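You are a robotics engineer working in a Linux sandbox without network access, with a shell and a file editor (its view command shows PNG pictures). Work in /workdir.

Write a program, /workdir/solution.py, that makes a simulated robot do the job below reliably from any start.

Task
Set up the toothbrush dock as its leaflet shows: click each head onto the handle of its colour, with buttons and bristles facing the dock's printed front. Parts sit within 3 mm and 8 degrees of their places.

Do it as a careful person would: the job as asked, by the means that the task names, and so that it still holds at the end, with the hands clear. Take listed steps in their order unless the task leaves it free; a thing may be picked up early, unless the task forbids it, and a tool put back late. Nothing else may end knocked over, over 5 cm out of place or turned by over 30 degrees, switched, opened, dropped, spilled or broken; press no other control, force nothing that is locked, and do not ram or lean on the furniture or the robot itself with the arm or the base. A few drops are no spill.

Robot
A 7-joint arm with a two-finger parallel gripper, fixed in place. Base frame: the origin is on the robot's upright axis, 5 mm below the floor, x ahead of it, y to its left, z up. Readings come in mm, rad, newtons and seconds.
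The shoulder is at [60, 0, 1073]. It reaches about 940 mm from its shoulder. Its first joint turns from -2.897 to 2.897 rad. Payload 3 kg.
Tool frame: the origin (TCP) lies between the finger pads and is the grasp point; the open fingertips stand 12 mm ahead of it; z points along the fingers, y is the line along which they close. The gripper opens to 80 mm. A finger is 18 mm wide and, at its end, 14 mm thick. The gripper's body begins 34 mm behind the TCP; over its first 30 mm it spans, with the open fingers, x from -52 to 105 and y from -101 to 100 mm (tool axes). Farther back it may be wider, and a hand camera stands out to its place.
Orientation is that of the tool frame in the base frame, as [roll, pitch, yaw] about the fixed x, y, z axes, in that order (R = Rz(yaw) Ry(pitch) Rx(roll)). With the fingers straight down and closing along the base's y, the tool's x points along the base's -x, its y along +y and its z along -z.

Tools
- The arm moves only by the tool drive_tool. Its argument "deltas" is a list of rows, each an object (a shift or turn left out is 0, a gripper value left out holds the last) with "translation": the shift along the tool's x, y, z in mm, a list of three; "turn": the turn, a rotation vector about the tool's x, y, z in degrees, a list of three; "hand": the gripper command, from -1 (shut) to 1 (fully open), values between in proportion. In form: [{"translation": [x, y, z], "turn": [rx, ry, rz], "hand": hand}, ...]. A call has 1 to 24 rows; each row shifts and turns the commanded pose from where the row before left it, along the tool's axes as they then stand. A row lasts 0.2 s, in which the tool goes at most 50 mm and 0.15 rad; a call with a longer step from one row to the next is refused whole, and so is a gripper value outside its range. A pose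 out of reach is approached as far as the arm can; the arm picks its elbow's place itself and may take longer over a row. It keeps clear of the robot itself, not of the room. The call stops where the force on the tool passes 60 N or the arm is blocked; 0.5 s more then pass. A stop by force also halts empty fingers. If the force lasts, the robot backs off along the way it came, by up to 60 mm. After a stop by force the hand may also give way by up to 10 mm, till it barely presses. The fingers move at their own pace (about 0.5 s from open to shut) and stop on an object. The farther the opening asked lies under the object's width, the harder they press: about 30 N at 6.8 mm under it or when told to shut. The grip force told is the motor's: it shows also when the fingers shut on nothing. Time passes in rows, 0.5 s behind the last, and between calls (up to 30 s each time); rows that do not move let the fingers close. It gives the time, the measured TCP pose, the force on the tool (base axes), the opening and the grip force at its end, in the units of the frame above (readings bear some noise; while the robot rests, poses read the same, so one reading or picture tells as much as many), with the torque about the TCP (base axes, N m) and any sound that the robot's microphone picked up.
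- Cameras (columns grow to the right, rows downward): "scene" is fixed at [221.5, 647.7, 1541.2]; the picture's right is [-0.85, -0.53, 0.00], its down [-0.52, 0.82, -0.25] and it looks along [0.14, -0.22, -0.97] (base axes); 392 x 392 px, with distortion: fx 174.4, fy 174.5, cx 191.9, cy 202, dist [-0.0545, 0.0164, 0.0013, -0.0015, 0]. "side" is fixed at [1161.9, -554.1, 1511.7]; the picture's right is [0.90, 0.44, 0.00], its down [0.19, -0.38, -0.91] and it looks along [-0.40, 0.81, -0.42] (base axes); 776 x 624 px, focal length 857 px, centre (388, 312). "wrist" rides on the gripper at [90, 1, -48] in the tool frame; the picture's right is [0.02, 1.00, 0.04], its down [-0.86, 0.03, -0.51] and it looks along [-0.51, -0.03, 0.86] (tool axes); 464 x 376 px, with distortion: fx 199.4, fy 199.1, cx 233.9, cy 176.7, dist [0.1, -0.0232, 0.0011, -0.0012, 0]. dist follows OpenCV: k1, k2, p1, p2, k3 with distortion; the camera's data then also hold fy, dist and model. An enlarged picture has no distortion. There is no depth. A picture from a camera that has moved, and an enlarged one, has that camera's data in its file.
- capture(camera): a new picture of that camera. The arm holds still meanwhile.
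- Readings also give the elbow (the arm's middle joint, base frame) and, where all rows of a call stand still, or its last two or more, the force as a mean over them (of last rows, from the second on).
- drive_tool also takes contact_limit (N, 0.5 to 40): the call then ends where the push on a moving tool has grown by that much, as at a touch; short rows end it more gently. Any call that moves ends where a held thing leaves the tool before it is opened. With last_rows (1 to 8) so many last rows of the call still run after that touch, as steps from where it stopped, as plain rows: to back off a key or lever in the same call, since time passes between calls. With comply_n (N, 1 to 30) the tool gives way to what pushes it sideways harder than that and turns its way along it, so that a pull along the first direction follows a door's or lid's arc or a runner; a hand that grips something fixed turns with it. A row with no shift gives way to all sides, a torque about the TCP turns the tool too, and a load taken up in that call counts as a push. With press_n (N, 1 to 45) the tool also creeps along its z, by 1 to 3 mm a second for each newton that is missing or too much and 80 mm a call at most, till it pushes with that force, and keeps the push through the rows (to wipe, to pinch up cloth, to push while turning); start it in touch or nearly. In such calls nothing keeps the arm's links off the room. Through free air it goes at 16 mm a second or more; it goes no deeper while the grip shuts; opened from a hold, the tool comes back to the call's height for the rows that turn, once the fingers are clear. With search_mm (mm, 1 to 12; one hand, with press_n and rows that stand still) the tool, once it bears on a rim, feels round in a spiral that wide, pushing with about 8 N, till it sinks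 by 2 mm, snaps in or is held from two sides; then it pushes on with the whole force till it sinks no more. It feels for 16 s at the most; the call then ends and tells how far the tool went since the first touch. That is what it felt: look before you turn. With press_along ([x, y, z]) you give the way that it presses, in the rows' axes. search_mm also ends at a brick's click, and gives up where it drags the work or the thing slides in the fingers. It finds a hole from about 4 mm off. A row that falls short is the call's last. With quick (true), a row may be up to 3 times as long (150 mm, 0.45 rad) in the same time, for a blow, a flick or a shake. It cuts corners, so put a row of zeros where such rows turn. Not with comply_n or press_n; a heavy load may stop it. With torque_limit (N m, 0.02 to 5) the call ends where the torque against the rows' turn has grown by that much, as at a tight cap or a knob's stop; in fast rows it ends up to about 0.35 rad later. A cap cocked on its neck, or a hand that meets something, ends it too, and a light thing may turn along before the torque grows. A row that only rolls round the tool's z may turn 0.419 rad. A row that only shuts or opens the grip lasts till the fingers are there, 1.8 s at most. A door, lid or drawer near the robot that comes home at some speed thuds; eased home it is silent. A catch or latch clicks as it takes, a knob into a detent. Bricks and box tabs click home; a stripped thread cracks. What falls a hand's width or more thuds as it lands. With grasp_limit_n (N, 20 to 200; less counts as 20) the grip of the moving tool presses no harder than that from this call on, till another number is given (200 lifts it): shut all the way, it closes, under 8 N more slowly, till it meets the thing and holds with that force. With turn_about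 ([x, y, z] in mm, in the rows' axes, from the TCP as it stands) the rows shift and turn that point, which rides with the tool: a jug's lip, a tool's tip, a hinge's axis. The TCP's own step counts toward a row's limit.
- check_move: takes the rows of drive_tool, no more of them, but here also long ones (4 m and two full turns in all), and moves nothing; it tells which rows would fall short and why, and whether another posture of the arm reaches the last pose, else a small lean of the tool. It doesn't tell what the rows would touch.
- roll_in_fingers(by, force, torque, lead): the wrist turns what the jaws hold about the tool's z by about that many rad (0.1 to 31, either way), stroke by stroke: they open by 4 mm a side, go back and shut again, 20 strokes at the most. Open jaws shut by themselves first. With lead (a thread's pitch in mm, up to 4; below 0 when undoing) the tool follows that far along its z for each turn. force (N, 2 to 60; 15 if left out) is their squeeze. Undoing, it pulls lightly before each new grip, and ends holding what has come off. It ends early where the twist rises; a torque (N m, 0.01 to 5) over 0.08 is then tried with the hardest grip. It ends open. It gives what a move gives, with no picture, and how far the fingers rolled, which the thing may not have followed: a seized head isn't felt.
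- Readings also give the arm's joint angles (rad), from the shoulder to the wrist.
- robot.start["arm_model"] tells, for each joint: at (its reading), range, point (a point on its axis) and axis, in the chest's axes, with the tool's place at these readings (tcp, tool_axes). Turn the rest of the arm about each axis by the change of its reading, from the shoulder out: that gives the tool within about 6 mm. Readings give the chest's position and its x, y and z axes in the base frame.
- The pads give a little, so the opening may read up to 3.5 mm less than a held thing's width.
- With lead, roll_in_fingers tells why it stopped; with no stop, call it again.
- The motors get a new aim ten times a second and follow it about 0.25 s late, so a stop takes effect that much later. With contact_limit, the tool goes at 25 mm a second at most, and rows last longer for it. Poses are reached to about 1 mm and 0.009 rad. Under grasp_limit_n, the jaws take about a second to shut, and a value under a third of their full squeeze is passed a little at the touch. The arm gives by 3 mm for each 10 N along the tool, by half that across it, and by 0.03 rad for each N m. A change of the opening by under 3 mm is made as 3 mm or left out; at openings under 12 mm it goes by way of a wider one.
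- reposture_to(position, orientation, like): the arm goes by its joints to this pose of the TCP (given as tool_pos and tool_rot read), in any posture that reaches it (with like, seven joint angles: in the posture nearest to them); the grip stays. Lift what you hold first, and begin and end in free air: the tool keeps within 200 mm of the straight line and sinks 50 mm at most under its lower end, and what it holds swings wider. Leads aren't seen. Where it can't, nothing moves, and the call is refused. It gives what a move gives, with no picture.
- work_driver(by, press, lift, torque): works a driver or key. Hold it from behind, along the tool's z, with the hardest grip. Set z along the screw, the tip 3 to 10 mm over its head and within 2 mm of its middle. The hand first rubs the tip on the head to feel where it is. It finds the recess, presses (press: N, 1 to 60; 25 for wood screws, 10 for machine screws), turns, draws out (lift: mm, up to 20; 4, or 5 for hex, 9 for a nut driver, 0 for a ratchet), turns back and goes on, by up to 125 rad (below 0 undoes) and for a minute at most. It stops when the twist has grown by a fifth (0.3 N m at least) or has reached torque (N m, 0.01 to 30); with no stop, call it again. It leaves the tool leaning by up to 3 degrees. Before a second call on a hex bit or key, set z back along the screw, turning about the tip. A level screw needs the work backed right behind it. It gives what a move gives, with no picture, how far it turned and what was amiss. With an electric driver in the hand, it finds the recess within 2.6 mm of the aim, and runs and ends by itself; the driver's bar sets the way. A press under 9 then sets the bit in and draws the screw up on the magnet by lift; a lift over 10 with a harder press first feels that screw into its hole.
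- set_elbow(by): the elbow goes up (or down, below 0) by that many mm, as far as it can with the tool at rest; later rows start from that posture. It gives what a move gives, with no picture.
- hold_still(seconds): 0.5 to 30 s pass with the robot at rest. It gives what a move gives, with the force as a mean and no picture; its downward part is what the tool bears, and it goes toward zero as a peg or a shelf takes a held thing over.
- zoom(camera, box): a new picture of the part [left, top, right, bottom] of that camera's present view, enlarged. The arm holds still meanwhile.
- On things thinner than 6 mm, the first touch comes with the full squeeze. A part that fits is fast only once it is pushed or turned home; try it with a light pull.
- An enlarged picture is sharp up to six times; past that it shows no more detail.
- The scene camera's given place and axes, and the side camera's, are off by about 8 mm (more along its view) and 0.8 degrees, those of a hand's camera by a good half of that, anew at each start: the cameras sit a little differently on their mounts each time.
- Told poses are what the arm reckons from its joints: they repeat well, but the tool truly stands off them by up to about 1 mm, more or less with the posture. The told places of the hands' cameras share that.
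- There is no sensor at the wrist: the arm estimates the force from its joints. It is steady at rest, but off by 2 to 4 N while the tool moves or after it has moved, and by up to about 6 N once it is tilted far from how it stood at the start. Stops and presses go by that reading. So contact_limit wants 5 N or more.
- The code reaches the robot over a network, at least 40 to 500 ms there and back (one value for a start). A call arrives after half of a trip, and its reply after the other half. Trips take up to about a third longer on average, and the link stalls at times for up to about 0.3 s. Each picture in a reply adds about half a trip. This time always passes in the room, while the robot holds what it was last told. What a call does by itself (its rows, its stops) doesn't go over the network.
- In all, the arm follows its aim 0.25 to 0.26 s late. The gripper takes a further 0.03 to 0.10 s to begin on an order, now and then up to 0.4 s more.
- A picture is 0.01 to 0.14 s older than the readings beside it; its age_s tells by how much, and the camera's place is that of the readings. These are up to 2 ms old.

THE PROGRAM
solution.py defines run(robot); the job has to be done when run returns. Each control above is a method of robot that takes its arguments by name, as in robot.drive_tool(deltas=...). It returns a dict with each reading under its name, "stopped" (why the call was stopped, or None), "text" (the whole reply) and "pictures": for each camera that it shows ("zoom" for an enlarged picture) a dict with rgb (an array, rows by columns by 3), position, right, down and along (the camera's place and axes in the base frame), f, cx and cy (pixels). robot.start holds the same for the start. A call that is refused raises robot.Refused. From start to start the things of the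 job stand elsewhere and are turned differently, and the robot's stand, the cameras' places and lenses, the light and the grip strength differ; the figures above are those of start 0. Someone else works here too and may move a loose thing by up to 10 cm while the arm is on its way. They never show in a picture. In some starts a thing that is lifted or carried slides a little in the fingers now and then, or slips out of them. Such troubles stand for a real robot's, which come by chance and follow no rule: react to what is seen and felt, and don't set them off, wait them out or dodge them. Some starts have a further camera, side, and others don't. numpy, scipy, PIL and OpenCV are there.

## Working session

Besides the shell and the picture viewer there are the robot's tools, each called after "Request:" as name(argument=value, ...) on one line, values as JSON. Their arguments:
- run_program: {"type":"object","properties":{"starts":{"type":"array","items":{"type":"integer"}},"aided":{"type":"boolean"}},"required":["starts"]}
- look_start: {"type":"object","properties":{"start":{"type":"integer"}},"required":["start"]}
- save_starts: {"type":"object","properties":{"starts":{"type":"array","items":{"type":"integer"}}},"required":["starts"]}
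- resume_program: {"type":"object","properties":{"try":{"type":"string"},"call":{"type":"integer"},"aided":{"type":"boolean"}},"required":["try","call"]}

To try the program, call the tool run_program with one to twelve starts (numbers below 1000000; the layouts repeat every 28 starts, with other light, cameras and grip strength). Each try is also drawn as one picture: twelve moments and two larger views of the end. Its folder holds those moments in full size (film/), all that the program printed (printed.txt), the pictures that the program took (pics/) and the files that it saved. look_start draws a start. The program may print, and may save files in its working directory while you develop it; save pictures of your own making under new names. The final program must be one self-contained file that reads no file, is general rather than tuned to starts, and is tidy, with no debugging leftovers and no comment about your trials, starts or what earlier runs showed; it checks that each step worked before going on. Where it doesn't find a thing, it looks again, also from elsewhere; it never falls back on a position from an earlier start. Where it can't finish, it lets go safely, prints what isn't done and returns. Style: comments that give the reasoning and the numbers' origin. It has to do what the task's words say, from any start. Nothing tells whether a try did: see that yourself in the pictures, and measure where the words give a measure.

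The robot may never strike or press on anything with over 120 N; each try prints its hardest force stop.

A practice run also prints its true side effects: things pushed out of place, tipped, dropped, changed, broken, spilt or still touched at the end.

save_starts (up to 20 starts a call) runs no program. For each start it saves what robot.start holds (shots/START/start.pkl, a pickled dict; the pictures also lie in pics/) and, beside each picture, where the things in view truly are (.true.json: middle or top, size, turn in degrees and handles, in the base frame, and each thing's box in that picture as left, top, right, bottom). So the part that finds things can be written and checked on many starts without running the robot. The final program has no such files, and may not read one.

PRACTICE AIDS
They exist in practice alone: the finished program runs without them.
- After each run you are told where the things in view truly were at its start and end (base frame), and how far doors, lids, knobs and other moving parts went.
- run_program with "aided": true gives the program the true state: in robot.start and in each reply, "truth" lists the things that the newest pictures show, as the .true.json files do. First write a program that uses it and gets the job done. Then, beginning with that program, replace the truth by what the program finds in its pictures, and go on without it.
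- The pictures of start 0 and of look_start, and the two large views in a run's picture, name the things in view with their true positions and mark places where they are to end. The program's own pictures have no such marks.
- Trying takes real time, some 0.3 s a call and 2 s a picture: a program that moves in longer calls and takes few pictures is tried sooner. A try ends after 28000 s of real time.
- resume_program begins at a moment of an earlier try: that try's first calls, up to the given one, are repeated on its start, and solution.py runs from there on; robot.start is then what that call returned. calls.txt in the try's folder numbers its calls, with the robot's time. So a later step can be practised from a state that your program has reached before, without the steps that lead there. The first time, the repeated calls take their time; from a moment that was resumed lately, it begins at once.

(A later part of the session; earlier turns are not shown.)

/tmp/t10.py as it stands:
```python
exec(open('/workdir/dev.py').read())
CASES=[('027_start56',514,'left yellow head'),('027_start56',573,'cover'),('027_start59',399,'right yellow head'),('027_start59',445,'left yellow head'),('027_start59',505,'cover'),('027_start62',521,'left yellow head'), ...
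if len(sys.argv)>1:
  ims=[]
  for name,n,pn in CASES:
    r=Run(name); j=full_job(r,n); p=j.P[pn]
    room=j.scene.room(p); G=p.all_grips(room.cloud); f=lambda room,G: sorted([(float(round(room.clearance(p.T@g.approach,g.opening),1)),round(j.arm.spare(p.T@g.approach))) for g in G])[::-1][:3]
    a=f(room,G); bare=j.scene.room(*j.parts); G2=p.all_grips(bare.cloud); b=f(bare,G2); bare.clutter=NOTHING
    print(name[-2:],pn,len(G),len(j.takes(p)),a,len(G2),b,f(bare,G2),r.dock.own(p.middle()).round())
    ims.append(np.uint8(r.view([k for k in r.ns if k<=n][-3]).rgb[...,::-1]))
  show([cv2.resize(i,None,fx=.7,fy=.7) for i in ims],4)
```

```bash
cd /workdir && cat src/s60_scene.py
```

```text
# ----------------------------------------------------------------------------
# The scene: what stands where
# ----------------------------------------------------------------------------

# (side, slant, distance) of views that together show a thing from all round.
ALL_ROUND = [(-60, 35, 280), (20, 35, 280), (100, 35, 280), (180, 25, 280)]


class Scene:
    def __init__(self, arm, parts):
        self.arm, self.eye, self.parts = arm, Eye(arm), parts
        self.dock, self.measured = None, False
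        self.clouds, self.clutter = [], NOTHING
        self.tray = Body(TRAY)

    def bodies(self, *but):
        return [body for body in (self.dock, *self.parts) if body.T is not None and body not in but]

    def room(self, *but):
        tray = [] if self.tray.T is None else [self.tray]
        return Room(self.arm, self.dock.T[2, 3], self.bodies(self.arm.held, *but) + tray, self.clutter)

    def place(self, spot, yaw=0):
        return self.dock.T @ standing(np.multiply(spot, self.dock.scale), yaw)

    def on_dock(self, part):
        return floor_at(self.dock.own(part.T[:3, 3])) == PLATE

    def docked(self):
        return list(filter(self.on_dock, self.bodies(self.dock, self.arm.held)))

    def is_loose(self, part):
        """Whether it can be lifted without taking something else along."""
        return not (part.clicked or any(other.clicked and other.base is part for other in self.parts)
                    or (part.under and self.sits(part.under)))

    def spots(self, part, count=3):
        """The part's rests on the dock, then the places on the tray that have most room."""
        spots = list(self.dock.at(part.rests))
        if self.tray.T is not None:
            grid = self.tray.at(list(itertools.product(range(-120, 121, 10), range(-70, 71, 10), [TRAY_FLOOR])))
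            for spot in grid[np.argsort(-self.room(part).plan_view(grid[0, 2]).query(grid[:, :2])[0])]:
                if len(spots) < len(part.rests) + count and all(norm(spot - other) > 45 for other in spots):
                    spots.append(spot)
        return np.array(spots)

    def aloft(self, bearing, tilt=0):
        """A hand pose in front of the counter, as high as its tallest things, with the upper arm upright."""
        return standing(self.arm.shoulder, bearing) @ hand_pose((420 + 2 * tilt, 0, 110), 0, tilt)

    def travel(self, T):
        """Takes the hand to T round all that is known. Tells whether T was within reach."""
        arm, room = self.arm, self.room()
        for again in (False, True):
            if arm.wound_up() and (again or not arm.held):    # a part goes out over the floor only at need
                if arm.drive(room.route(self.aloft(np.clip(arm.bearing(arm.T[:3, 3]), -60, 60)))):
                    arm.unwind()
            arrived = arm.drive(room.route(T))
            if arm.reply['stopped']:
                raise Trouble(f"a move ended early ({arm.reply['stopped']})")
            if arrived or not arm.wound_up():
                break
        return arrived

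    def face(self, place, side, slant, distance, steps=()):
        """Turns the camera on a place, from `side` degrees off the dock's front, if it can."""
        T = self.eye.stance(place, heading(self.dock.T[:3, 1]) + side, slant, distance, self.room(), steps)
        return T is not None and (self.travel(T) or norm((self.arm.T - T)[:3, 3]) < 30)

    def circle(self, place, radius, stances):
        return [self.eye.round_about(place, radius) for stance in stances if self.face(place, *stance)]

    def sidesteps(self, place):
        """Views for a relief, from high over the counter's front."""
        steps = [(0, 0, 0), (50, 0, 20), (0, 45, 0), (-40, 0, -15), (0, -60, 0)]
        if not any(self.face(place, side, 35, 380, steps) for side in (0, -30, 30)):
            return []
        middle = self.arm.aim
        views = [self.eye.round_about(place, 300) for step in steps if self.arm.move(middle @ pose(step))]
        return views if len(views) > 3 else []

    def add_clutter(self, *clouds):
        """Keeps the points that stand high and belong to no known body, each as a column.

        False matches lie thinly, so they are weeded out of each cloud before they can add up."""
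        floor = self.dock.T[2, 3] + 32    # the hand's body seldom comes lower
        self.clouds += [thinned(cloud[cloud[:, 2] > floor], 5) for cloud in clouds]
        self.clouds = [cloud[apart(cloud, self.bodies(), 22)] for cloud in self.clouds]
        points = np.concatenate([cloud[cKDTree(cloud).query_ball_point(cloud, 22, return_length=True) >= 18]
                                 for cloud in self.clouds])
        columns = (points[:, None] - np.outer(np.arange(0, 400, 8), UP)).reshape(-1, 3)
        self.clutter = thinned(columns[columns[:, 2] > floor], 8)

    def spot_dock(self, scale=1.0):
        """Sweeps the hand camera round, beginning where the fixed camera is aimed."""
        arm, fixed = self.arm, self.arm.robot.start['pictures']['scene']
        first = arm.bearing(np.add(fixed['position'], np.multiply(fixed['along'], 700)))
        go = self.travel if self.dock else arm.move
        best = (SEEN, None)
        # No step is so wide that its chord would pass close to the robot's body.
        for tilt, swing in itertools.product((10, 25), (0, -25, 25, 50, 80, 10, -50, -80, -35)):
            if best[0] < SEEN + 0.1 and go(self.aloft(first + swing, tilt)):    # a weak match may be chance
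                matches = [find_dock(self.eye.view(), scale)]
                if matches[0][1]:    # the whole field may be too coarse to be sure
                    matches.append(find_dock(self.eye.view(matches[0][1].corners()), scale))
                note('spot', *[match[0] for match in matches])  #D
                best = max(best, *matches, key=lambda found: found[0])
        if not best[1]:
            raise Trouble('the dock was not found')
        return best[1]

    def measure(self):
        """Finds the dock and what stands round it, and calibrates the camera on the way."""
        self.dock = self.spot_dock()
        sets = [views for views in (self.sidesteps(self.dock.at((x, 0, 110))) for x in (-130, 130)) if views]
        far = [view for views in sets for view in views[::2]]
        self.eye.mount, self.dock = calibrate(far, self.dock)
        self.map(sets)
        near = self.circle(self.dock.at((-15, 0, 30)), 160,
                           [(0, 50, 280), (-70, 30, 230), (0, 20, 200), (80, 30, 230), (170, 30, 230)])
        self.eye.mount, self.dock = calibrate(far[::2] + near, self.dock)
        note('cal', deg(self.eye.mount), self.dock.T[:3, 3], self.dock.scale, len(near))  #D
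        self.map(sets)
        for body in (self.tray, *self.parts):
            body.scale = self.dock.scale
        self.measured = True

    def map(self, sets):
        for view in itertools.chain(*sets):
            view.T = view.told @ self.eye.mount
        self.clouds = []
        self.add_clutter(*(relief(views)[0] for views in sets))

    def follow_dock(self):
        """Measures the dock anew, and looks round for it if it is gone from its place."""
        for _ in range(2):
            views = self.circle(self.dock.at((0, 0, 50)), 190, [(-35, 30, 280), (30, 30, 280)])
            for x, y in itertools.product((0, -16, 16), repeat=2):
                found = fit(self.dock.moved(self.place((x, y, 0))), views, self.bodies(self.dock),
                            (9, 9, 0, 0, 0, 0.05, 0), (9, 5, 3, 1.5, 0.8))
                if self.confirms(views, found):
                    note('dock anew', x, y, found.T[:3, 3])  #D
                    self.move_dock(found)
                    return self.review(views, self.docked())
            found = self.spot_dock(self.dock.scale)
            found.T[2, 3] = self.dock.T[2, 3]
            self.move_dock(found)
        raise Trouble('the dock could not be measured')

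    def confirms(self, views, dock):
        """Whether the views show the dock at this pose. What stands on it hides much of it, but counts too."""
        bodies = [dock, *(part.moved(dock.T @ inverse(self.dock.T) @ part.T) for part in self.docked())]
        screens = bodies + self.bodies(self.dock, *self.docked())
        met, total = np.sum([tally(body, views, [other for other in screens if other is not body], 1)
                             for body in bodies], 0)
        note('confirm', met / (total + 8))  #D
        return met > (SEEN - 0.05) * (total + 8)

    def move_dock(self, dock):
        """Takes over a new pose of the dock; what stands on it goes along."""
        for part in self.docked():
            part.T = dock.T @ inverse(self.dock.T) @ part.T
        self.dock = dock

    def lose(self, part):
        part.last, part.T, part.checked = part.T[:3, 3], None, False

    def review(self, views, parts):
        """Notes which of these parts are gone: the views should show them, and do not."""
        for part in parts:
            if not (part.under and self.sits(part.under)):
                # Within 3.5 mm there is mostly some edge or other, but none of the part's colour.
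                met, total = tally(part, views, self.bodies(part), 3.5, part.shape.paint == (part.paint or 'clear'))
                note(' review', part.name, met / (total + 1e-6), total) if met < 0.7 * total else 0  #D
                if met < 0.42 * (total - 45):    # a sliver may be hidden by something unknown
                    self.lose(part)

    def missing(self):
        """Tall before short, so that a handle is not taken for the head of its colour."""
        return sorted((part for part in self.parts if part.T is None),
                      key=lambda part: (not part.paint, -part.shape.high[2]))

    def seek(self):
        """Looks for what is missing: where it was last, round what turns up, then along the counter."""
        places = [part.last for part in self.missing() if part.last is not None]
        places += list(self.dock.at([(x, y, 0) for y in (30, 250, -110) for x in (-390, -620, -150, 150, 400)]))
        while places and self.missing():
            found = self.look_round(np.r_[places.pop(0)[:2], self.dock.T[2, 3] + 70])
            if found:
                places.insert(0, np.mean([part.middle() for part in found], 0))

    def look_round(self, place):
        """Gives the missing parts that it finds round this place."""
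        views = self.sidesteps(place)
        if not views:
            return []
        # What falls may knock its neighbours over.
        self.review(views[::2], [part for part in self.bodies(self.dock) if norm(part.middle() - place) < 270])
        missing = self.missing()
        cloud = relief(views)
        self.add_clutter(cloud[0])
        cloud = within(cloud, place, 270)    # farther out, few of the views show a thing
        found, close = self.identify(missing, cloud, views[::2]), []
        if found:
            middle, radius = cv2.minEnclosingCircle(np.float32([part.middle()[:2] for part in found]))
            close = self.circle(np.r_[middle, self.dock.T[2, 3] + 55], radius + 75, ALL_ROUND)
            self.identify(missing, cloud, views[:1] + close)
        self.follow_tray(views[::2] + close)
        for part in self.missing():
            # One that was never seen more likely stands elsewhere, as long as others are missing or turning up.
            if part.last is not None or (len(self.missing()) < 3 and not found):
                # Much else is as pale as the cover, so it is sought in a smaller patch at a time.
                self.identify_fallen(part, cloud if part.paint else within(cloud, place, 180), views[::2])
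        self.add_clutter()
        return [part for part in missing if part.T is not None]

    def follow_tray(self, views):
        feet = [part.T[:3, 3] for part in self.bodies(self.dock)
                if part.shape.high[2] > 100 and lean(part.T) < 4 and not self.on_dock(part)]
        score, tray = find_tray(self.tray, feet, views, self.bodies())
        note('tray', score, tray.T is not None and tray.T[:3, 3], [t['centre'] for t in DEBUG['truth'] if t['name'] == 'toothbrush tray'])  #D
        if score > SEEN + 0.05:
            self.tray = tray

    def identify(self, parts, cloud, views):
        for part in parts:
            score, found = find_standing(part, cloud, views, self.bodies(part), self.dock)
            part.T = found.T if score > SEEN + 0.05 else None
            note('found', part.name, len(views), score, found and err(found))  #D
        return [part for part in parts if part.T is not None]

    def identify_fallen(self, part, cloud, views):
        """A first match from afar only tells where to take a closer look."""
        score, found = find_fallen(part, cloud, views, self.bodies(), self.dock)
        note('fallen?', part.name, score, found and err(found))  #D
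        if score > SEEN - 0.15:
            size = part.shape.high[2]
            views = self.circle(found.middle(), size / 2 + 45, ALL_ROUND) + views[:1]
            score, found = find_fallen(part, within(cloud, found.middle(), size), views, self.bodies(), self.dock)
            note('fallen!', part.name, len(views), score, found and err(found))  #D
            if score > SEEN + 0.05:
                if not part.paint and part.last is not None:
                    found = toppled(found, part.last)
                part.T = found.T if lean(found.T) > 4 else standing(found.T[:3, 3], heading(found.T[:3, 0]))
                self.ground(part)

    def ground(self, part):
        """Raises a part that was measured to lie a little inside the counter, the tray or the dock."""
        sunk = -self.dock.own(part.cloud())[:, 2].min()
        for body, level in ((self.tray, TRAY_FLOOR), (self.dock, PLATE)):
            if body.T is not None:
                points = body.own(part.cloud())
                over = np.all(abs(points[:, :2]) < body.shape.high[:2] - 4, 1)
                sunk = np.max(level - points[over, 2], initial=sunk)
        part.T = shifted(part.T, UP * np.clip(sunk * part.scale, 0, 3))

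    def off_seat(self, part):
        """By how many mm and degrees a part is off its place on the dock."""
        T = inverse(self.place(part.seat)) @ part.T
        middle = (0, 0, part.shape.high[2] / 2)
        turned = abs(wrap(heading(T[:3, 0]), part.period)) if part.period >= 180 else 0
        return norm(carry(T, middle) - middle), max(turned, lean(T))

    def sits(self, part):
        """The task allows 3 mm and 8 degrees. A part has to keep well within that at first, which leaves
        room for the measuring error. Where seating it again would not help, it may go up to the limit."""
        settled = part.checked or part.clicked or part.seatings > 2
        return part.T is not None and np.all(np.less(self.off_seat(part), (3, 7) if settled else (2.2, 4.5)))

    def inspect(self, parts):
        """Measures these parts afresh from the dock's front. Tells whether all of them sit well."""
        corners = np.concatenate([part.corners() for part in parts])
        corners = np.r_[corners, self.dock.at([(-65, -45, PLATE), (100, 40, PLATE)])]
        middle = (corners.min(0) + corners.max(0)) / 2
        views = list(itertools.islice((self.eye.view(corners) for side in (-40, 10, 45, -15)
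                                       if self.face(middle, side, 45, 260)), 2))
        dock = fit(self.dock, views, self.bodies(self.dock), (2, 2, 2, 0, 0, 0.005, 0), (3, 1.5, 0.8))
        if not self.confirms(views, dock):
            raise Trouble('the dock is not seen at its place')
        for view in views:    # the dock cannot have risen, so that much is the camera's error
            view.T = shifted(view.T, UP * (self.dock.T - dock.T)[2, 3])
        dock.T[2, 3] = self.dock.T[2, 3]
        self.move_dock(dock)
        for part in parts:
            others = self.bodies(part)
            # Few edges tell a round part's turn, so it is left quite free, lest the expected one prevail.
            found = fit(part, views, others, (2, 2, 4, 0.03, 0.03, 0.4, 0), (5, 3, 1.5, 0.8, 0.6, 0.6))
            if part.period == 360:
                turned = best_fit(spun(found), views, others, (1, 1, 1, 0.01, 0.01, 0.2, 0), 3)[1]
                if merit(turned, views, others) > merit(found, views, others) + 0.12:    # pale stone may add 0.06
                    found = turned
            score = likeness(found, views, others)
            note('inspect', part.name, len(views), score, *self.off_seat(found), err(found))  #D
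            part.T = found.T
            if score < SEEN - 0.1:
                self.lose(part)
            part.checked = self.sits(part)
        return all(part.checked for part in parts)
```

```bash
cd /workdir && cat src/s37_depth.py src/s55_parts.py; cat t10.py
```

```text
def relief(views, nearest=130, farthest=900):
    """Points in space for the edges and print of the first view, by matching the others to it.

    The views are sidesteps in several directions, so repeated print cannot match falsely
    in all of them. Plain surfaces give no points, but their borders do."""
    first, size = views[0], tuple(map(int, views[0].size))
    details = [view.rgb - cv2.GaussianBlur(view.rgb, (0, 0), 3) for view in views]
    baseline = max(norm(view.eye - first.eye) for view in views)
    nearness = np.arange(1 / farthest, 1 / nearest, 1 / (first.f * baseline))    # a pixel a step
    cost = np.zeros((len(nearness), size[1], size[0]), np.float32)
    for view, detail in zip(views[1:], details[1:]):
        T = inverse(view.T) @ first.T
        for layer, near in zip(cost, nearness):
            H = view.matrix @ (T[:3, :3] + near * np.outer(T[:3, 3], UP)) @ np.linalg.inv(first.matrix)
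            warped = cv2.warpPerspective(detail, H, size, flags=cv2.INTER_LINEAR | cv2.WARP_INVERSE_MAP)
            layer += cv2.blur(cv2.transform(cv2.absdiff(warped, details[0]), np.ones((1, 3))), (5, 5))
    best, least = cost.argmin(0), cost.min(0)
    cost[abs(np.arange(len(cost), dtype=np.int16)[:, None, None] - np.int16(best)) <= 4] = np.inf
    sure = (least < 0.7 * cost.min(0)) & (best > 0) & (best < len(cost) - 1)
    steps = cv2.filterSpeckles(np.int16(np.where(sure, best, -9)), -9, 40, 1)[0]
    v, u = np.nonzero(steps > 0)
    points = carry(first.T, np.c_[(np.c_[u, v] - first.centre) / first.f, np.ones(len(u))]
                   / nearness[steps[v, u], None])
    shared = sum(view.shows(points, []).astype(int) for view in views[1:]) >= len(views) - 2
    return points[shared], first.rgb[v[shared], u[shared]]


def within(cloud, place, radius):
    """The points, with their colours, that lie this near a place as seen from above."""
    near = norm(cloud[0][:, :2] - place[:2]) < radius
    return cloud[0][near], cloud[1][near]


def apart(points, bodies, distance):
    """Which points lie at least this far from all the bodies."""
    cloud = np.concatenate([NOTHING, *(body.cloud() for body in bodies)])
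    return cKDTree(cloud).query(points, distance_upper_bound=distance)[0] > distance


def crowds(points, radius, count):
    """The places, seen from above, where most points lie within about this radius."""
    points, places = thinned(points, 3), []
    while len(points) > 8 and len(places) < count:
        tree = cKDTree(points[:, :2])
        place = points[np.argmax(tree.query_ball_point(points[:, :2], radius, return_length=True)), :2]
        for _ in range(3):
            near = norm(points[:, :2] - place) <= 1.3 * radius
            place = points[near, :2].mean(0)
        places.append(place)
        points = points[~near]
    return places


def whiteness(part, views, others):
    """From 0 to 1: how white the views are where the part's front would show its white mark."""
    marks = part.at(part.shape.front)
    values = [0.1] * max(len(marks), 1)    # a hidden front is likelier than one of plain plastic
    for view in views:
        uv = view.project(marks[view.shows(marks, [part, *others], 2)])[0]
        if len(uv):
            rgb = sample(view.rgb, uv[None])
            values.extend((np.minimum(rgb.min(2) / view.white, 1) * np.maximum(1 - tint(rgb, part.paint), 0))[0])
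    return np.mean(values)


def haze(part, views, others):
    """The share of a clear part's surface that looks pale and even, as frosted plastic does."""
    points, values = part.cloud()[::9], [0]
    for view in views:
        uv = view.project(points[view.shows(points, others)])[0]
        if len(uv):
            rgb = sample(view.rgb, uv + np.array([(-1, 0), (1, 0), (0, -1), (0, 1)])[:, None])
            values.extend(pale(rgb[0]) & (rgb[0].max(1) > 0.45 * view.white) & (norm(np.ptp(rgb, axis=0)) < 18))
    return np.mean(values)


def likeness(part, views, others, within=0.8):
    """From 0 to 1: how well the views show the part at its pose."""
    if part.paint:
        return agreement(part, views, others, within)
    # Both sides of a clear wall show, so its edges are less sharp.
    return agreement(part, views, others, max(within, 1.3)) * min(haze(part, views, others) / 0.75, 1)


def merit(part, views, others, within=0.8):
    """Likeness, with a say for the white mark, which alone may tell the front."""
    return likeness(part, views, others, within) * (0.9 + whiteness(part, views, others))


def best_fit(trials, views, others, spread, reach, frame=None, score=likeness, count=4):
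    """(score, part) of the best fit that begins at one of the likeliest trials."""
    rank = merit if score is likeness else score
    trials = sorted(trials, key=lambda trial: -rank(trial, views, others, reach / 2))
    reaches = np.geomspace(reach, 0.7, 3 + int(reach / 3))
    best = max((fit(trial, views, others, spread, reaches, frame) for trial in trials[:count]),
               key=lambda found: rank(found, views, others))
    return score(best, views, others), best


def spun(part):
    """The part in all its turns about its own axis."""
    return [part.moved(part.T @ turn('z', yaw)) for yaw in range(0, part.period, 15)]


def climb(part, variants, views, others, spread):
    """(likeness, part) by fits from variants of the best match so far, since parallel edges make false peaks."""
    best = (0.0, part)
    while True:
        found = best_fit(variants(best[1]), views, others, spread, 5, pose(best[1].middle()), count=6)
        if not max(best[0] + 0.02, 0.3) < found[0] < SURE + 0.05:
            return found if found[0] > best[0] - 0.05 else best
        best = found


def find_near(part, views, others):
    """(likeness, part) for an upright part that stands within about 25 mm, turned any way."""
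    def variants(part):
        shifts = itertools.product(range(-12, 13, 6), repeat=2)
        trials = [trial for shift in shifts for trial in spun(part.moved(shifted(part.T, (*shift, 0))))]
        return sorted(trials, key=lambda trial: -agreement(trial, views[:1], others, 3))[:40]

    if part.period == 180:
        return climb(part, variants, views, others, (5, 5, 2, 0, 0, 0.2, 0))
    centred = fit(part, views, others, (8, 8, 2, 0, 0, 0, 0), (12, 8, 5))    # being round, its turn can wait
    return best_fit(spun(centred), views, others, (5, 5, 2, 0, 0, 0.2, 0), 5)


def find_tray(tray, feet, views, others):
    """(agreement, tray) near where it was, or such that two of these feet stand in its rings."""
    shifts = itertools.product(range(-16, 17, 8), range(-16, 17, 8), [0])
    trials = [] if tray.T is None else [tray.moved(tray.T @ pose(shift)) for shift in shifts]
    for (a, b), (c, d) in itertools.product(itertools.combinations(feet, 2),
                                            itertools.permutations(RINGS * tray.scale, 2)):
        if abs(norm(b - a) - norm(d - c)) < 4:
            trials.append(tray.moved(standing(a, heading(b - a) - heading(d - c)) @ pose(-c)))
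    if not trials:
        return 0.0, tray
    return best_fit(trials, views, others, (6, 6, 0.3, 0, 0, 0.05, 0), 6, score=agreement)


def unsunk(part, dock):
    """The part, raised if it lies deeper inside the counter or the dock than a rough match may."""
    points = dock.own(part.cloud()[::7])
    return part.moved(shifted(part.T, UP * max(np.percentile(floor_at(points) - points[:, 2], 93) - 6, 0)))


def plausible(score, part, others, dock):
    """A match counts for nothing if it takes up the room of something else."""
    free = np.mean(apart(part.cloud(), others, 2.5)) > 0.5 and (unsunk(part, dock).T - part.T)[2, 3] < 3
    return score * free, part


def suiting(part, cloud, others):
    """The cloud's points that have the part's colour and belong to nothing known."""
    points, colours = cloud
    if part.paint:
        return points[(tint(colours[None], part.paint)[0] > 1) & apart(points, others, 5)]
    return points[pale(colours) & apart(points, others, 13)]    # a thing's depth spreads to the ground round it


def find_standing(part, cloud, views, others, dock):
    """(likeness, part) for the upright place that suits the part best."""
    points = suiting(part, cloud, others)
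    radius, height = part.shape.high[0] * part.scale, part.shape.high[2]
    rise = (dock.own(points)[:, 2] - floor_at(dock.own(points))) / height
    low, high = (0.2, 1.4) if part.paint else (0.88, 1.15)    # of the clear cover, the top shows best
    best = (0.0, None) if part.T is None else best_fit(spun(part), views, others, (3, 3, 2, 0, 0, 0.2, 0), 4)
    feet = [dock.own((*place, 0)) for place in crowds(points[(rise > low) & (rise < high)], radius, 7)]
    feet = [(*foot[:2], floor_at(foot)) for foot in feet]
    if part.last is not None and norm((dock.own(part.last) - part.seat)[:2]) < 15:    # it may have dropped right in
        feet.insert(0, part.seat)
    for foot in feet:
        if best[0] > SURE:
            break
        found = find_near(part.moved(pose(dock.at(foot))), views, others)
        best = max(best, plausible(*found, others, dock), key=lambda found: found[0])
    return best


def find_fallen(part, cloud, views, others, dock):
    """(likeness, part) for the pose, lying or leaning, that suits the part best."""
    points, loose = suiting(part, cloud, others), (6, 6, 6, 0.2, 0.2, 0.2, 0)
    rise = dock.own(points)[:, 2] - floor_at(dock.own(points))
    points = points[(rise > (-30 if part.paint else 19)) & (rise < 110)]
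    heights = part.shape.points[part.shape.paint == (part.paint or 'clear'), 2] * part.scale
    centre = pose(UP * (heights.min() + heights.max()) / 2)

    def variants(part):
        """The outline says little about its roll, and about which end of a box is the top."""
        turns = [part.moved(part.T @ centre @ turn('y', flip) @ inverse(centre)) for flip in range(0, 360, 90)]
        shifts = itertools.product((0, -7, 7), (0, -7, 7), (0, -8, 8, -16, 16))
        trials = sum(map(spun, turns), [part.moved(part.T @ pose(shift)) for shift in shifts])
        return [unsunk(trial, dock) for trial in trials]

    best = (0.0, None)
    for place in crowds(points, np.ptp(heights) / 2, 5):
        crowd = points[norm(points[:, :2] - place) < 0.65 * np.ptp(heights)]
        middle = np.percentile(crowd, (5, 95), axis=0).mean(0)
        turns = itertools.product((0, 90) if part.period == 180 else [0], (0, 25, 50, 70, 90, 110), range(0, 360, 15))
        trials = [part.moved(pose(middle) @ turn('zyz', angles) @ inverse(centre)) for angles in turns]
        if not part.paint:    # its points all lie on its upper edges
            top = np.percentile(crowd[:, 2], 85)
            trials = [trial.moved(shifted(trial.T, UP * (top - trial.corners()[:, 2].max()))) for trial in trials]
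        trials = [unsunk(trial, dock) for trial in trials]
        found = best_fit(trials, views, others, loose, 10, pose(middle), agreement if part.paint else likeness, 8)[1]
        found = climb(found, variants, views, others, loose)
        best = max(best, plausible(*found, others, dock), key=lambda found: found[0])
        if best[0] > SURE:
            break
    return best


def toppled(cover, origin):
    """The cover with its open end, which hardly shows, where it most likely is: a falling
    cover lands on that end and topples over it."""
    other = cover.moved(cover.T @ cover.upending())
    return min(cover, other, key=lambda way: norm((way.T[:3, 3] - origin)[:2]) + way.T[2, 3])


def grip_score(part, views, others, within=0.8):
    """Agreement, with a say for the few edges across either end: only they tell slide and swing."""
    shape, score = part.shape, agreement(part, views, others, within)
    top = shape.points[:, 2] > 0.7 * shape.high[2]
    for end in (top, ~top):
        met, total = tally(part, views, others, within, end & (abs(shape.along[:, 2]) < 0.7))
        score += 0.5 * (met - 0.6 * total) / (total + 8)    # an end that is hidden says nothing
    return score


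def find_held(part, view, others, tool, slides, wobbly):
    """The part as it sits in the fingers, from where it is expected.

    One view hardly tells a slide from a swing round the pads. A part that hangs under them
    has no cause to swing, so a swing has to fit the picture much better to be believed."""
    pads = standing(carry(tool, PADS), heading(tool[:3, 1]) - 90)
    view = copy.copy(view)
    view.benefit = 0 if wobbly else 0.45    # broad sides, seen at a glancing angle, mirror what is behind
    best = (-1.0, part)
    few, many = (-2.5, 0, 2.5) if wobbly else [0], range(-24, 25, 4)
    # Ever wider searches, each with the gain that it has to bring and the score that ends the search.
    for cants, swings, drops, reach, gain, enough in ((few, [0], [0], 1, 0, 1.25),
                                                      (few, [0], [0], 3, 0, 1.1),
                                                      (many if wobbly else few, [0], slides, 3, 0.12, 0.7),
                                                      ((-2.5, 0, 2.5), many, slides, 3, 0.35, 0)):
        free = len(cants) > 1
        spread = (0.7, 0.7, 1.2 if len(slides) > 1 else 0.4, 0.05 * free, 0.06 * free, 0.02, 0)
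        cant = np.degrees(untwist(inverse(pads) @ best[1].T @ inverse(part.T) @ pads)[3])    # as found so far
        trials = [part.moved(pads @ turn('xy', angles) @ pose(-drop * UP) @ inverse(pads) @ part.T)
                  for *angles, drop in itertools.product(np.add(cants, cant), swings, drops)]
        score, found = best_fit(trials, [view], others, spread, reach, pads, grip_score)
        best = max(best, (score - gain, found), key=lambda found: found[0])
        if best[0] > enough:
            break
    return best[1]


@dataclasses.dataclass(eq=False)
class Part(Body):
    """A part of the set. Places and sizes are at scale 1; T is None while it is not found."""

    name: str
    shape: Shape
    paint: str
    seat: tuple              # its foot's place on the dock
    depth: float             # how far it goes into or onto that seat
    holds: list              # (hand yaws, the pads' middle, cost) in its own frame
    waists: list             # (hand yaws, height, cost): where to take it when it lies
    rests: list              # places on the dock where it stands safely, turned any way
    slim: bool = False       # so round that it can wobble between the pads
    period: int = 360        # the turn after which it looks the same
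    squeeze: float = 200     # N; 200 is the full grip, 20 the lightest
    push: float = TOUCH      # N, the most that seating it may take
    rise: float = HOVER      # from how high it has to come straight down to its seat
    base: Body = None        # the handle that it clicks onto
    under: Body = None       # the cover that will hide it
    T: np.ndarray = None
    scale: float = 1.0
    last: np.ndarray = None  # where its foot was when it went missing
    checked: bool = False    # seen in its seat since it was put there
    clicked: bool = False
    seatings: int = 0        # how often it has been put there
    set_aside: int = 0       # how often it has been moved to make room for another part

    def clears_hand(self, T):
        return gap(HAND, carry(inverse(T), self.shape.cloud * self.scale), 4) > 3

    def between_pads(self, T, reach=9):
        """How far along the closing line its surface lies, within reach of the pads' middle."""
        x, y, z = (carry(inverse(T), np.r_[self.shape.points, self.shape.cloud] * self.scale) - PADS).T
        return np.r_[0, y[(abs(x) < reach) & (abs(z) < reach)]]

    def girth(self, T, reach=9):
        return np.ptp(self.between_pads(T, reach))

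    def slides(self, T, narrowing):
        """The slides down through the pads that would let the fingers close by so much, likeliest first.

        Where the part tapers, this tells a slide better than a picture does."""
        losses = self.girth(T) - np.array([self.girth(shifted(T, UP * slide)) for slide in range(45)])
        if losses[5] < 0.3 and narrowing < 2:    # on straight sides the pads have merely settled
            narrowing = 0
        misses = abs(losses - narrowing)
        fitting = np.flatnonzero(misses < misses.min() + 0.3)
        return fitting[:22:3] if len(fitting) > 7 else np.array([misses.argmin()])

    def grips(self):
        """Grips from above, for the part as it stands."""
        grips = []
        for yaws, middle, cost in self.holds:
            for yaw, tilt in itertools.product(yaws, range(-60, 61, 10)):
                T = hand_pose(np.multiply(middle, self.scale), yaw, tilt) @ pose(-PADS)
                if self.clears_hand(T):
                    width = self.girth(T)
                    grips.append(Grip(T, T, width, width + 7, cost + (tilt / 25) ** 2))
        return grips

    def all_grips(self, things):
        """things: the points of all else that is known."""
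        tipped = lean(self.T)
        return (self.grips if tipped < 25 else []) + (self.rough_grips(things) if tipped > 8 else [])

    def pinch(self, T, things, cost, skew=0, roll=0):
        """The rough grip at T, or so far over it that the closing fingertips pass over all else.

        The pads will swing the part round by `skew` degrees and roll it by `roll`. None if they
        would not reach its widest place; a grip is dear unless they reach 2.5 mm past it."""
        up, pads = self.T[2, :3], pose(carry(T, PADS))
        swing = pads @ twist([0, 0, 0, *np.radians(skew) * up]) @ inverse(pads)
        if skew and not apart(things[things[:, 2] > self.middle()[2]], [self.moved(self.T @ swing)], 1.5).all():
            cost += 12    # swinging round, it would shove a neighbour
        widest = self.girth(turn('z', roll) @ T, 6.5)
        least = max(self.cloud()[:, 2].min() + 2.3 - lowest(fingers(0), self.T @ T).min(), 0)
        for lift in least + np.array([0, 0.7, 1.5, 2.5, 4, 6, 9, 12, 15, 18]):
            approach, shut = (way @ shifted(T, up * lift) for way in (swing, turn('z', roll)))
            lack = max(widest - self.girth(shut, 6.5), 0)
            if lack > 0.9:
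                break
            loose, tight = self.between_pads(approach, 13), self.between_pads(shut)
            approach, shut = (P @ pose((0, (y.min() + y.max()) / 2, 0)) for P, y in ((approach, loose), (shut, tight)))
            width, opening = np.ptp(tight), np.ptp(loose) + 5
            swept = np.concatenate([fingers(stage) for stage in np.linspace(width, opening, 3)])
            if gap(swept, carry(inverse(self.T @ approach), things), 3) > 2.1:
                cost += abs(skew) / 8 + abs(roll) / 15 + lift / 4 + 25 * lack
                return Grip(approach, shut, width, opening, cost, rough=True)
        return None

    def rough_grips(self, things, skews=(0, -20, 20, -40, 40)):
        """Grips for the part as it lies or leans.

        Across it, the hand slants toward its foot, so that taking and standing it up share the
        quarter turn. End to end it can only be lifted out of a gap and laid down elsewhere."""
        grips, things = [], things[~apart(things, [self], 60)]
        for (yaws, height, cost), way, slant in itertools.product(self.waists, (1, -1), (-30, -15, 0, 17, 34)):
            yaw, tilt = heading(-way * self.T[2, :3]), way * (lean(self.T) - slant)
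            roll = min((wrap(square - yaw) for square in yaws), key=abs)
            T = hand_pose(UP * height * self.scale, yaw, tilt) @ pose(-PADS)
            if abs(roll) < 50:
                grips += [self.pinch(T, things, cost + (tilt / 40) ** 2, skew, roll) for skew in skews]
        for way, slant in itertools.product((90, -90), (0, -20, 20)) if lean(self.T) > 80 else ():
            T = hand_pose(self.middle(), heading(self.T[:3, 2]) + way, slant) @ pose(-PADS)
            grips.append(self.pinch(inverse(self.T) @ T, things, 8))
        ground = self.cloud()[:, 2].min()
        return [grip for grip in grips if grip and lowest(HAND, self.T @ grip.approach).min() > ground + 2
                and grip.opening < 81 and self.clears_hand(grip.approach) and self.clears_hand(grip.T)]


def leaflet_steps():
    """The parts, grouped by the leaflet's steps 2 to 6; within a step their order is free.

    A firm grip slips least, so solid parts get the full one, and hollow ones less the softer they are."""
    faces, sides, all_round, any_way = (0, 180), (90, 270), range(0, 360, 15), range(360)
    plate = [(-112, 0, PLATE), (-17.5, -35, PLATE), (-62, -34, PLATE)]

    cover = Part('cover', COVER, None, (76, 24, PLATE), 8,
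                 [(faces, (x, 0, 74), abs(x) / 15) for x in (0, -15, 15)] + [(sides, (0, 0, 74), 0.5)],
                 [(faces + sides, z, 0) for z in (50, 68)], [(-112, 0, 28), plate[1]],
                 period=180, squeeze=38, push=35, rise=95)
    # A head is held by its disc; off the pads' middle, if a neighbour stands close.
    head = ([(faces, (x, -2.9, 59), abs(x) / 2) for x in (0, -4, 4)]
            + [(sides, (0, y, 59), 1 + abs(y) / 2) for y in (0, -5, 5)],
            [(any_way, 9, 3), (any_way, 20, 1), (any_way, 44, 4), (sides, 59, 0), (faces, 59, 2)])
    spares = [Part(f'{side} yellow head', head_shape('yellow'), 'yellow', (x, 24, 28), 18, *head, plate,
                   slim=True, push=25, under=cover) for side, x in (('right', 88), ('left', 64))]
    floss = Part('floss box', FLOSS, 'orange', (62, -33, PLATE), 10,
                 [(faces, (x, 0, 36), abs(x) / 10) for x in (0, -13, 13)] + [(sides, (0, 0, 37), 1)],
                 [(faces + sides, z, abs(36 - z) / 10) for z in (11, 22, 34, 39)], plate, period=180, squeeze=45)
    tube = Part('toothpaste tube', TUBE, 'green', (128, -22, PLATE), 14,
                [(faces, (0, 0, 90), 0), (faces, (0, 0, 97), 2)],
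                [(faces + sides, z, abs(z - 60) / 15) for z in (30, 45, 60, 75, 90)], plate,
                slim=True, period=180, squeeze=26)
    cup = Part('cup', CUP, 'blue', (-112, 0, PLATE), 8, [(all_round[::2], (0, 0, 64), 0)],
               [(any_way, 44, 0), (any_way, 53, 2), (any_way, 62, 7)], plate[:2], period=45, squeeze=20)
    handles = [Part(f'{paint} handle', handle_shape(paint), paint, (x, 10, PLATE), 22,
                    # As low as the shaft lets the hand come, for higher up it tapers ever more.
                    [(all_round, (0, 0, z), (z - 104) / 4) for z in (104, 107, 109, 111, 113)],
                    [(any_way, z, abs(z - 70) / 30) for z in (52, 70, 88)], [(x, 10, PLATE), *plate[1:]],
                    slim=True, rise=105)    # so high, its foot shows clear of the socket of its colour
               for paint, x in (('teal', -45), ('pink', 10))]
    heads = [Part(f'{handle.paint} head', head_shape(handle.paint), handle.paint, (*handle.seat[:2], PLATE + 122),
                  22, *head, plate[1:], slim=True, push=46, base=handle) for handle in handles]
    return [spares, [cover], [tube, floss, cup], handles, heads]


exec(open('dev.py').read())
import re,collections
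note=lambda *a:0
R=collections.defaultdict(list); G=collections.defaultdict(list)
rng=np.random.default_rng(0)
for d in sorted(glob.glob('runs/03[1235678]_*')):
    try: r=Run(d[5:])
    except Exception: continue
    part=None
    for l in open(r.dir+'/log.txt'):
        m=re.match(r'(\d+) (plan|room) ([a-z ]+) \d',l)
        if m: part=m[3]
        if ' see ' in l and part and 'head' in part and l.strip().endswith('tilt 0/0'):
            n=int(l.split()[0]); P=r.parts(n); p=P[part]; part=None; v=[r.view(n)]
            others=[b for b in P.values() if b.T is not None and b is not p]
            t=min([t for t in r.truth(n) if t['name']==NAMES.get(p.name,'yellow brush head')],key=lambda t:norm(t['centre']-p.middle()))
            e=lambda f:wrap(heading(f.T[:3,0])-t['yaw'])
            for kind,q in (('as is',p),('off',p.moved(standing(p.T[:3,3],t['yaw']+rng.choice([-1,1])*rng.uniform(14,50))))):
                f=fit(q,v,others,(3,3,2,0,0,.1,0),(5,3,1.5,.7))
                g=best_fit(spun(f),v,others,(1,1,1,0,0,.4,0),2)[1]
                R[kind].append((e(f),e(g),merit(g,v,others)-merit(f,v,others),merit(g,v,others,.4)-merit(f,v,others,.4),agreement(g,v,others,.4)-agreement(f,v,others,.4)))
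for k,v in R.items():
    v=np.array(v); print(k,len(v),'fit',np.percentile(abs(v[:,0]),[50,90,100]).round(1),'spun',np.percentile(abs(v[:,1]),[50,90,97,100]).round(1))
    bad=abs(v[:,1])>8; print(' spun bad',v[bad].round(2).tolist())
    need=(abs(v[:,0])>10)&~bad; print(' needed',need.sum(),np.percentile(v[need,2:],[0,10,50],axis=0).round(2).tolist())
```

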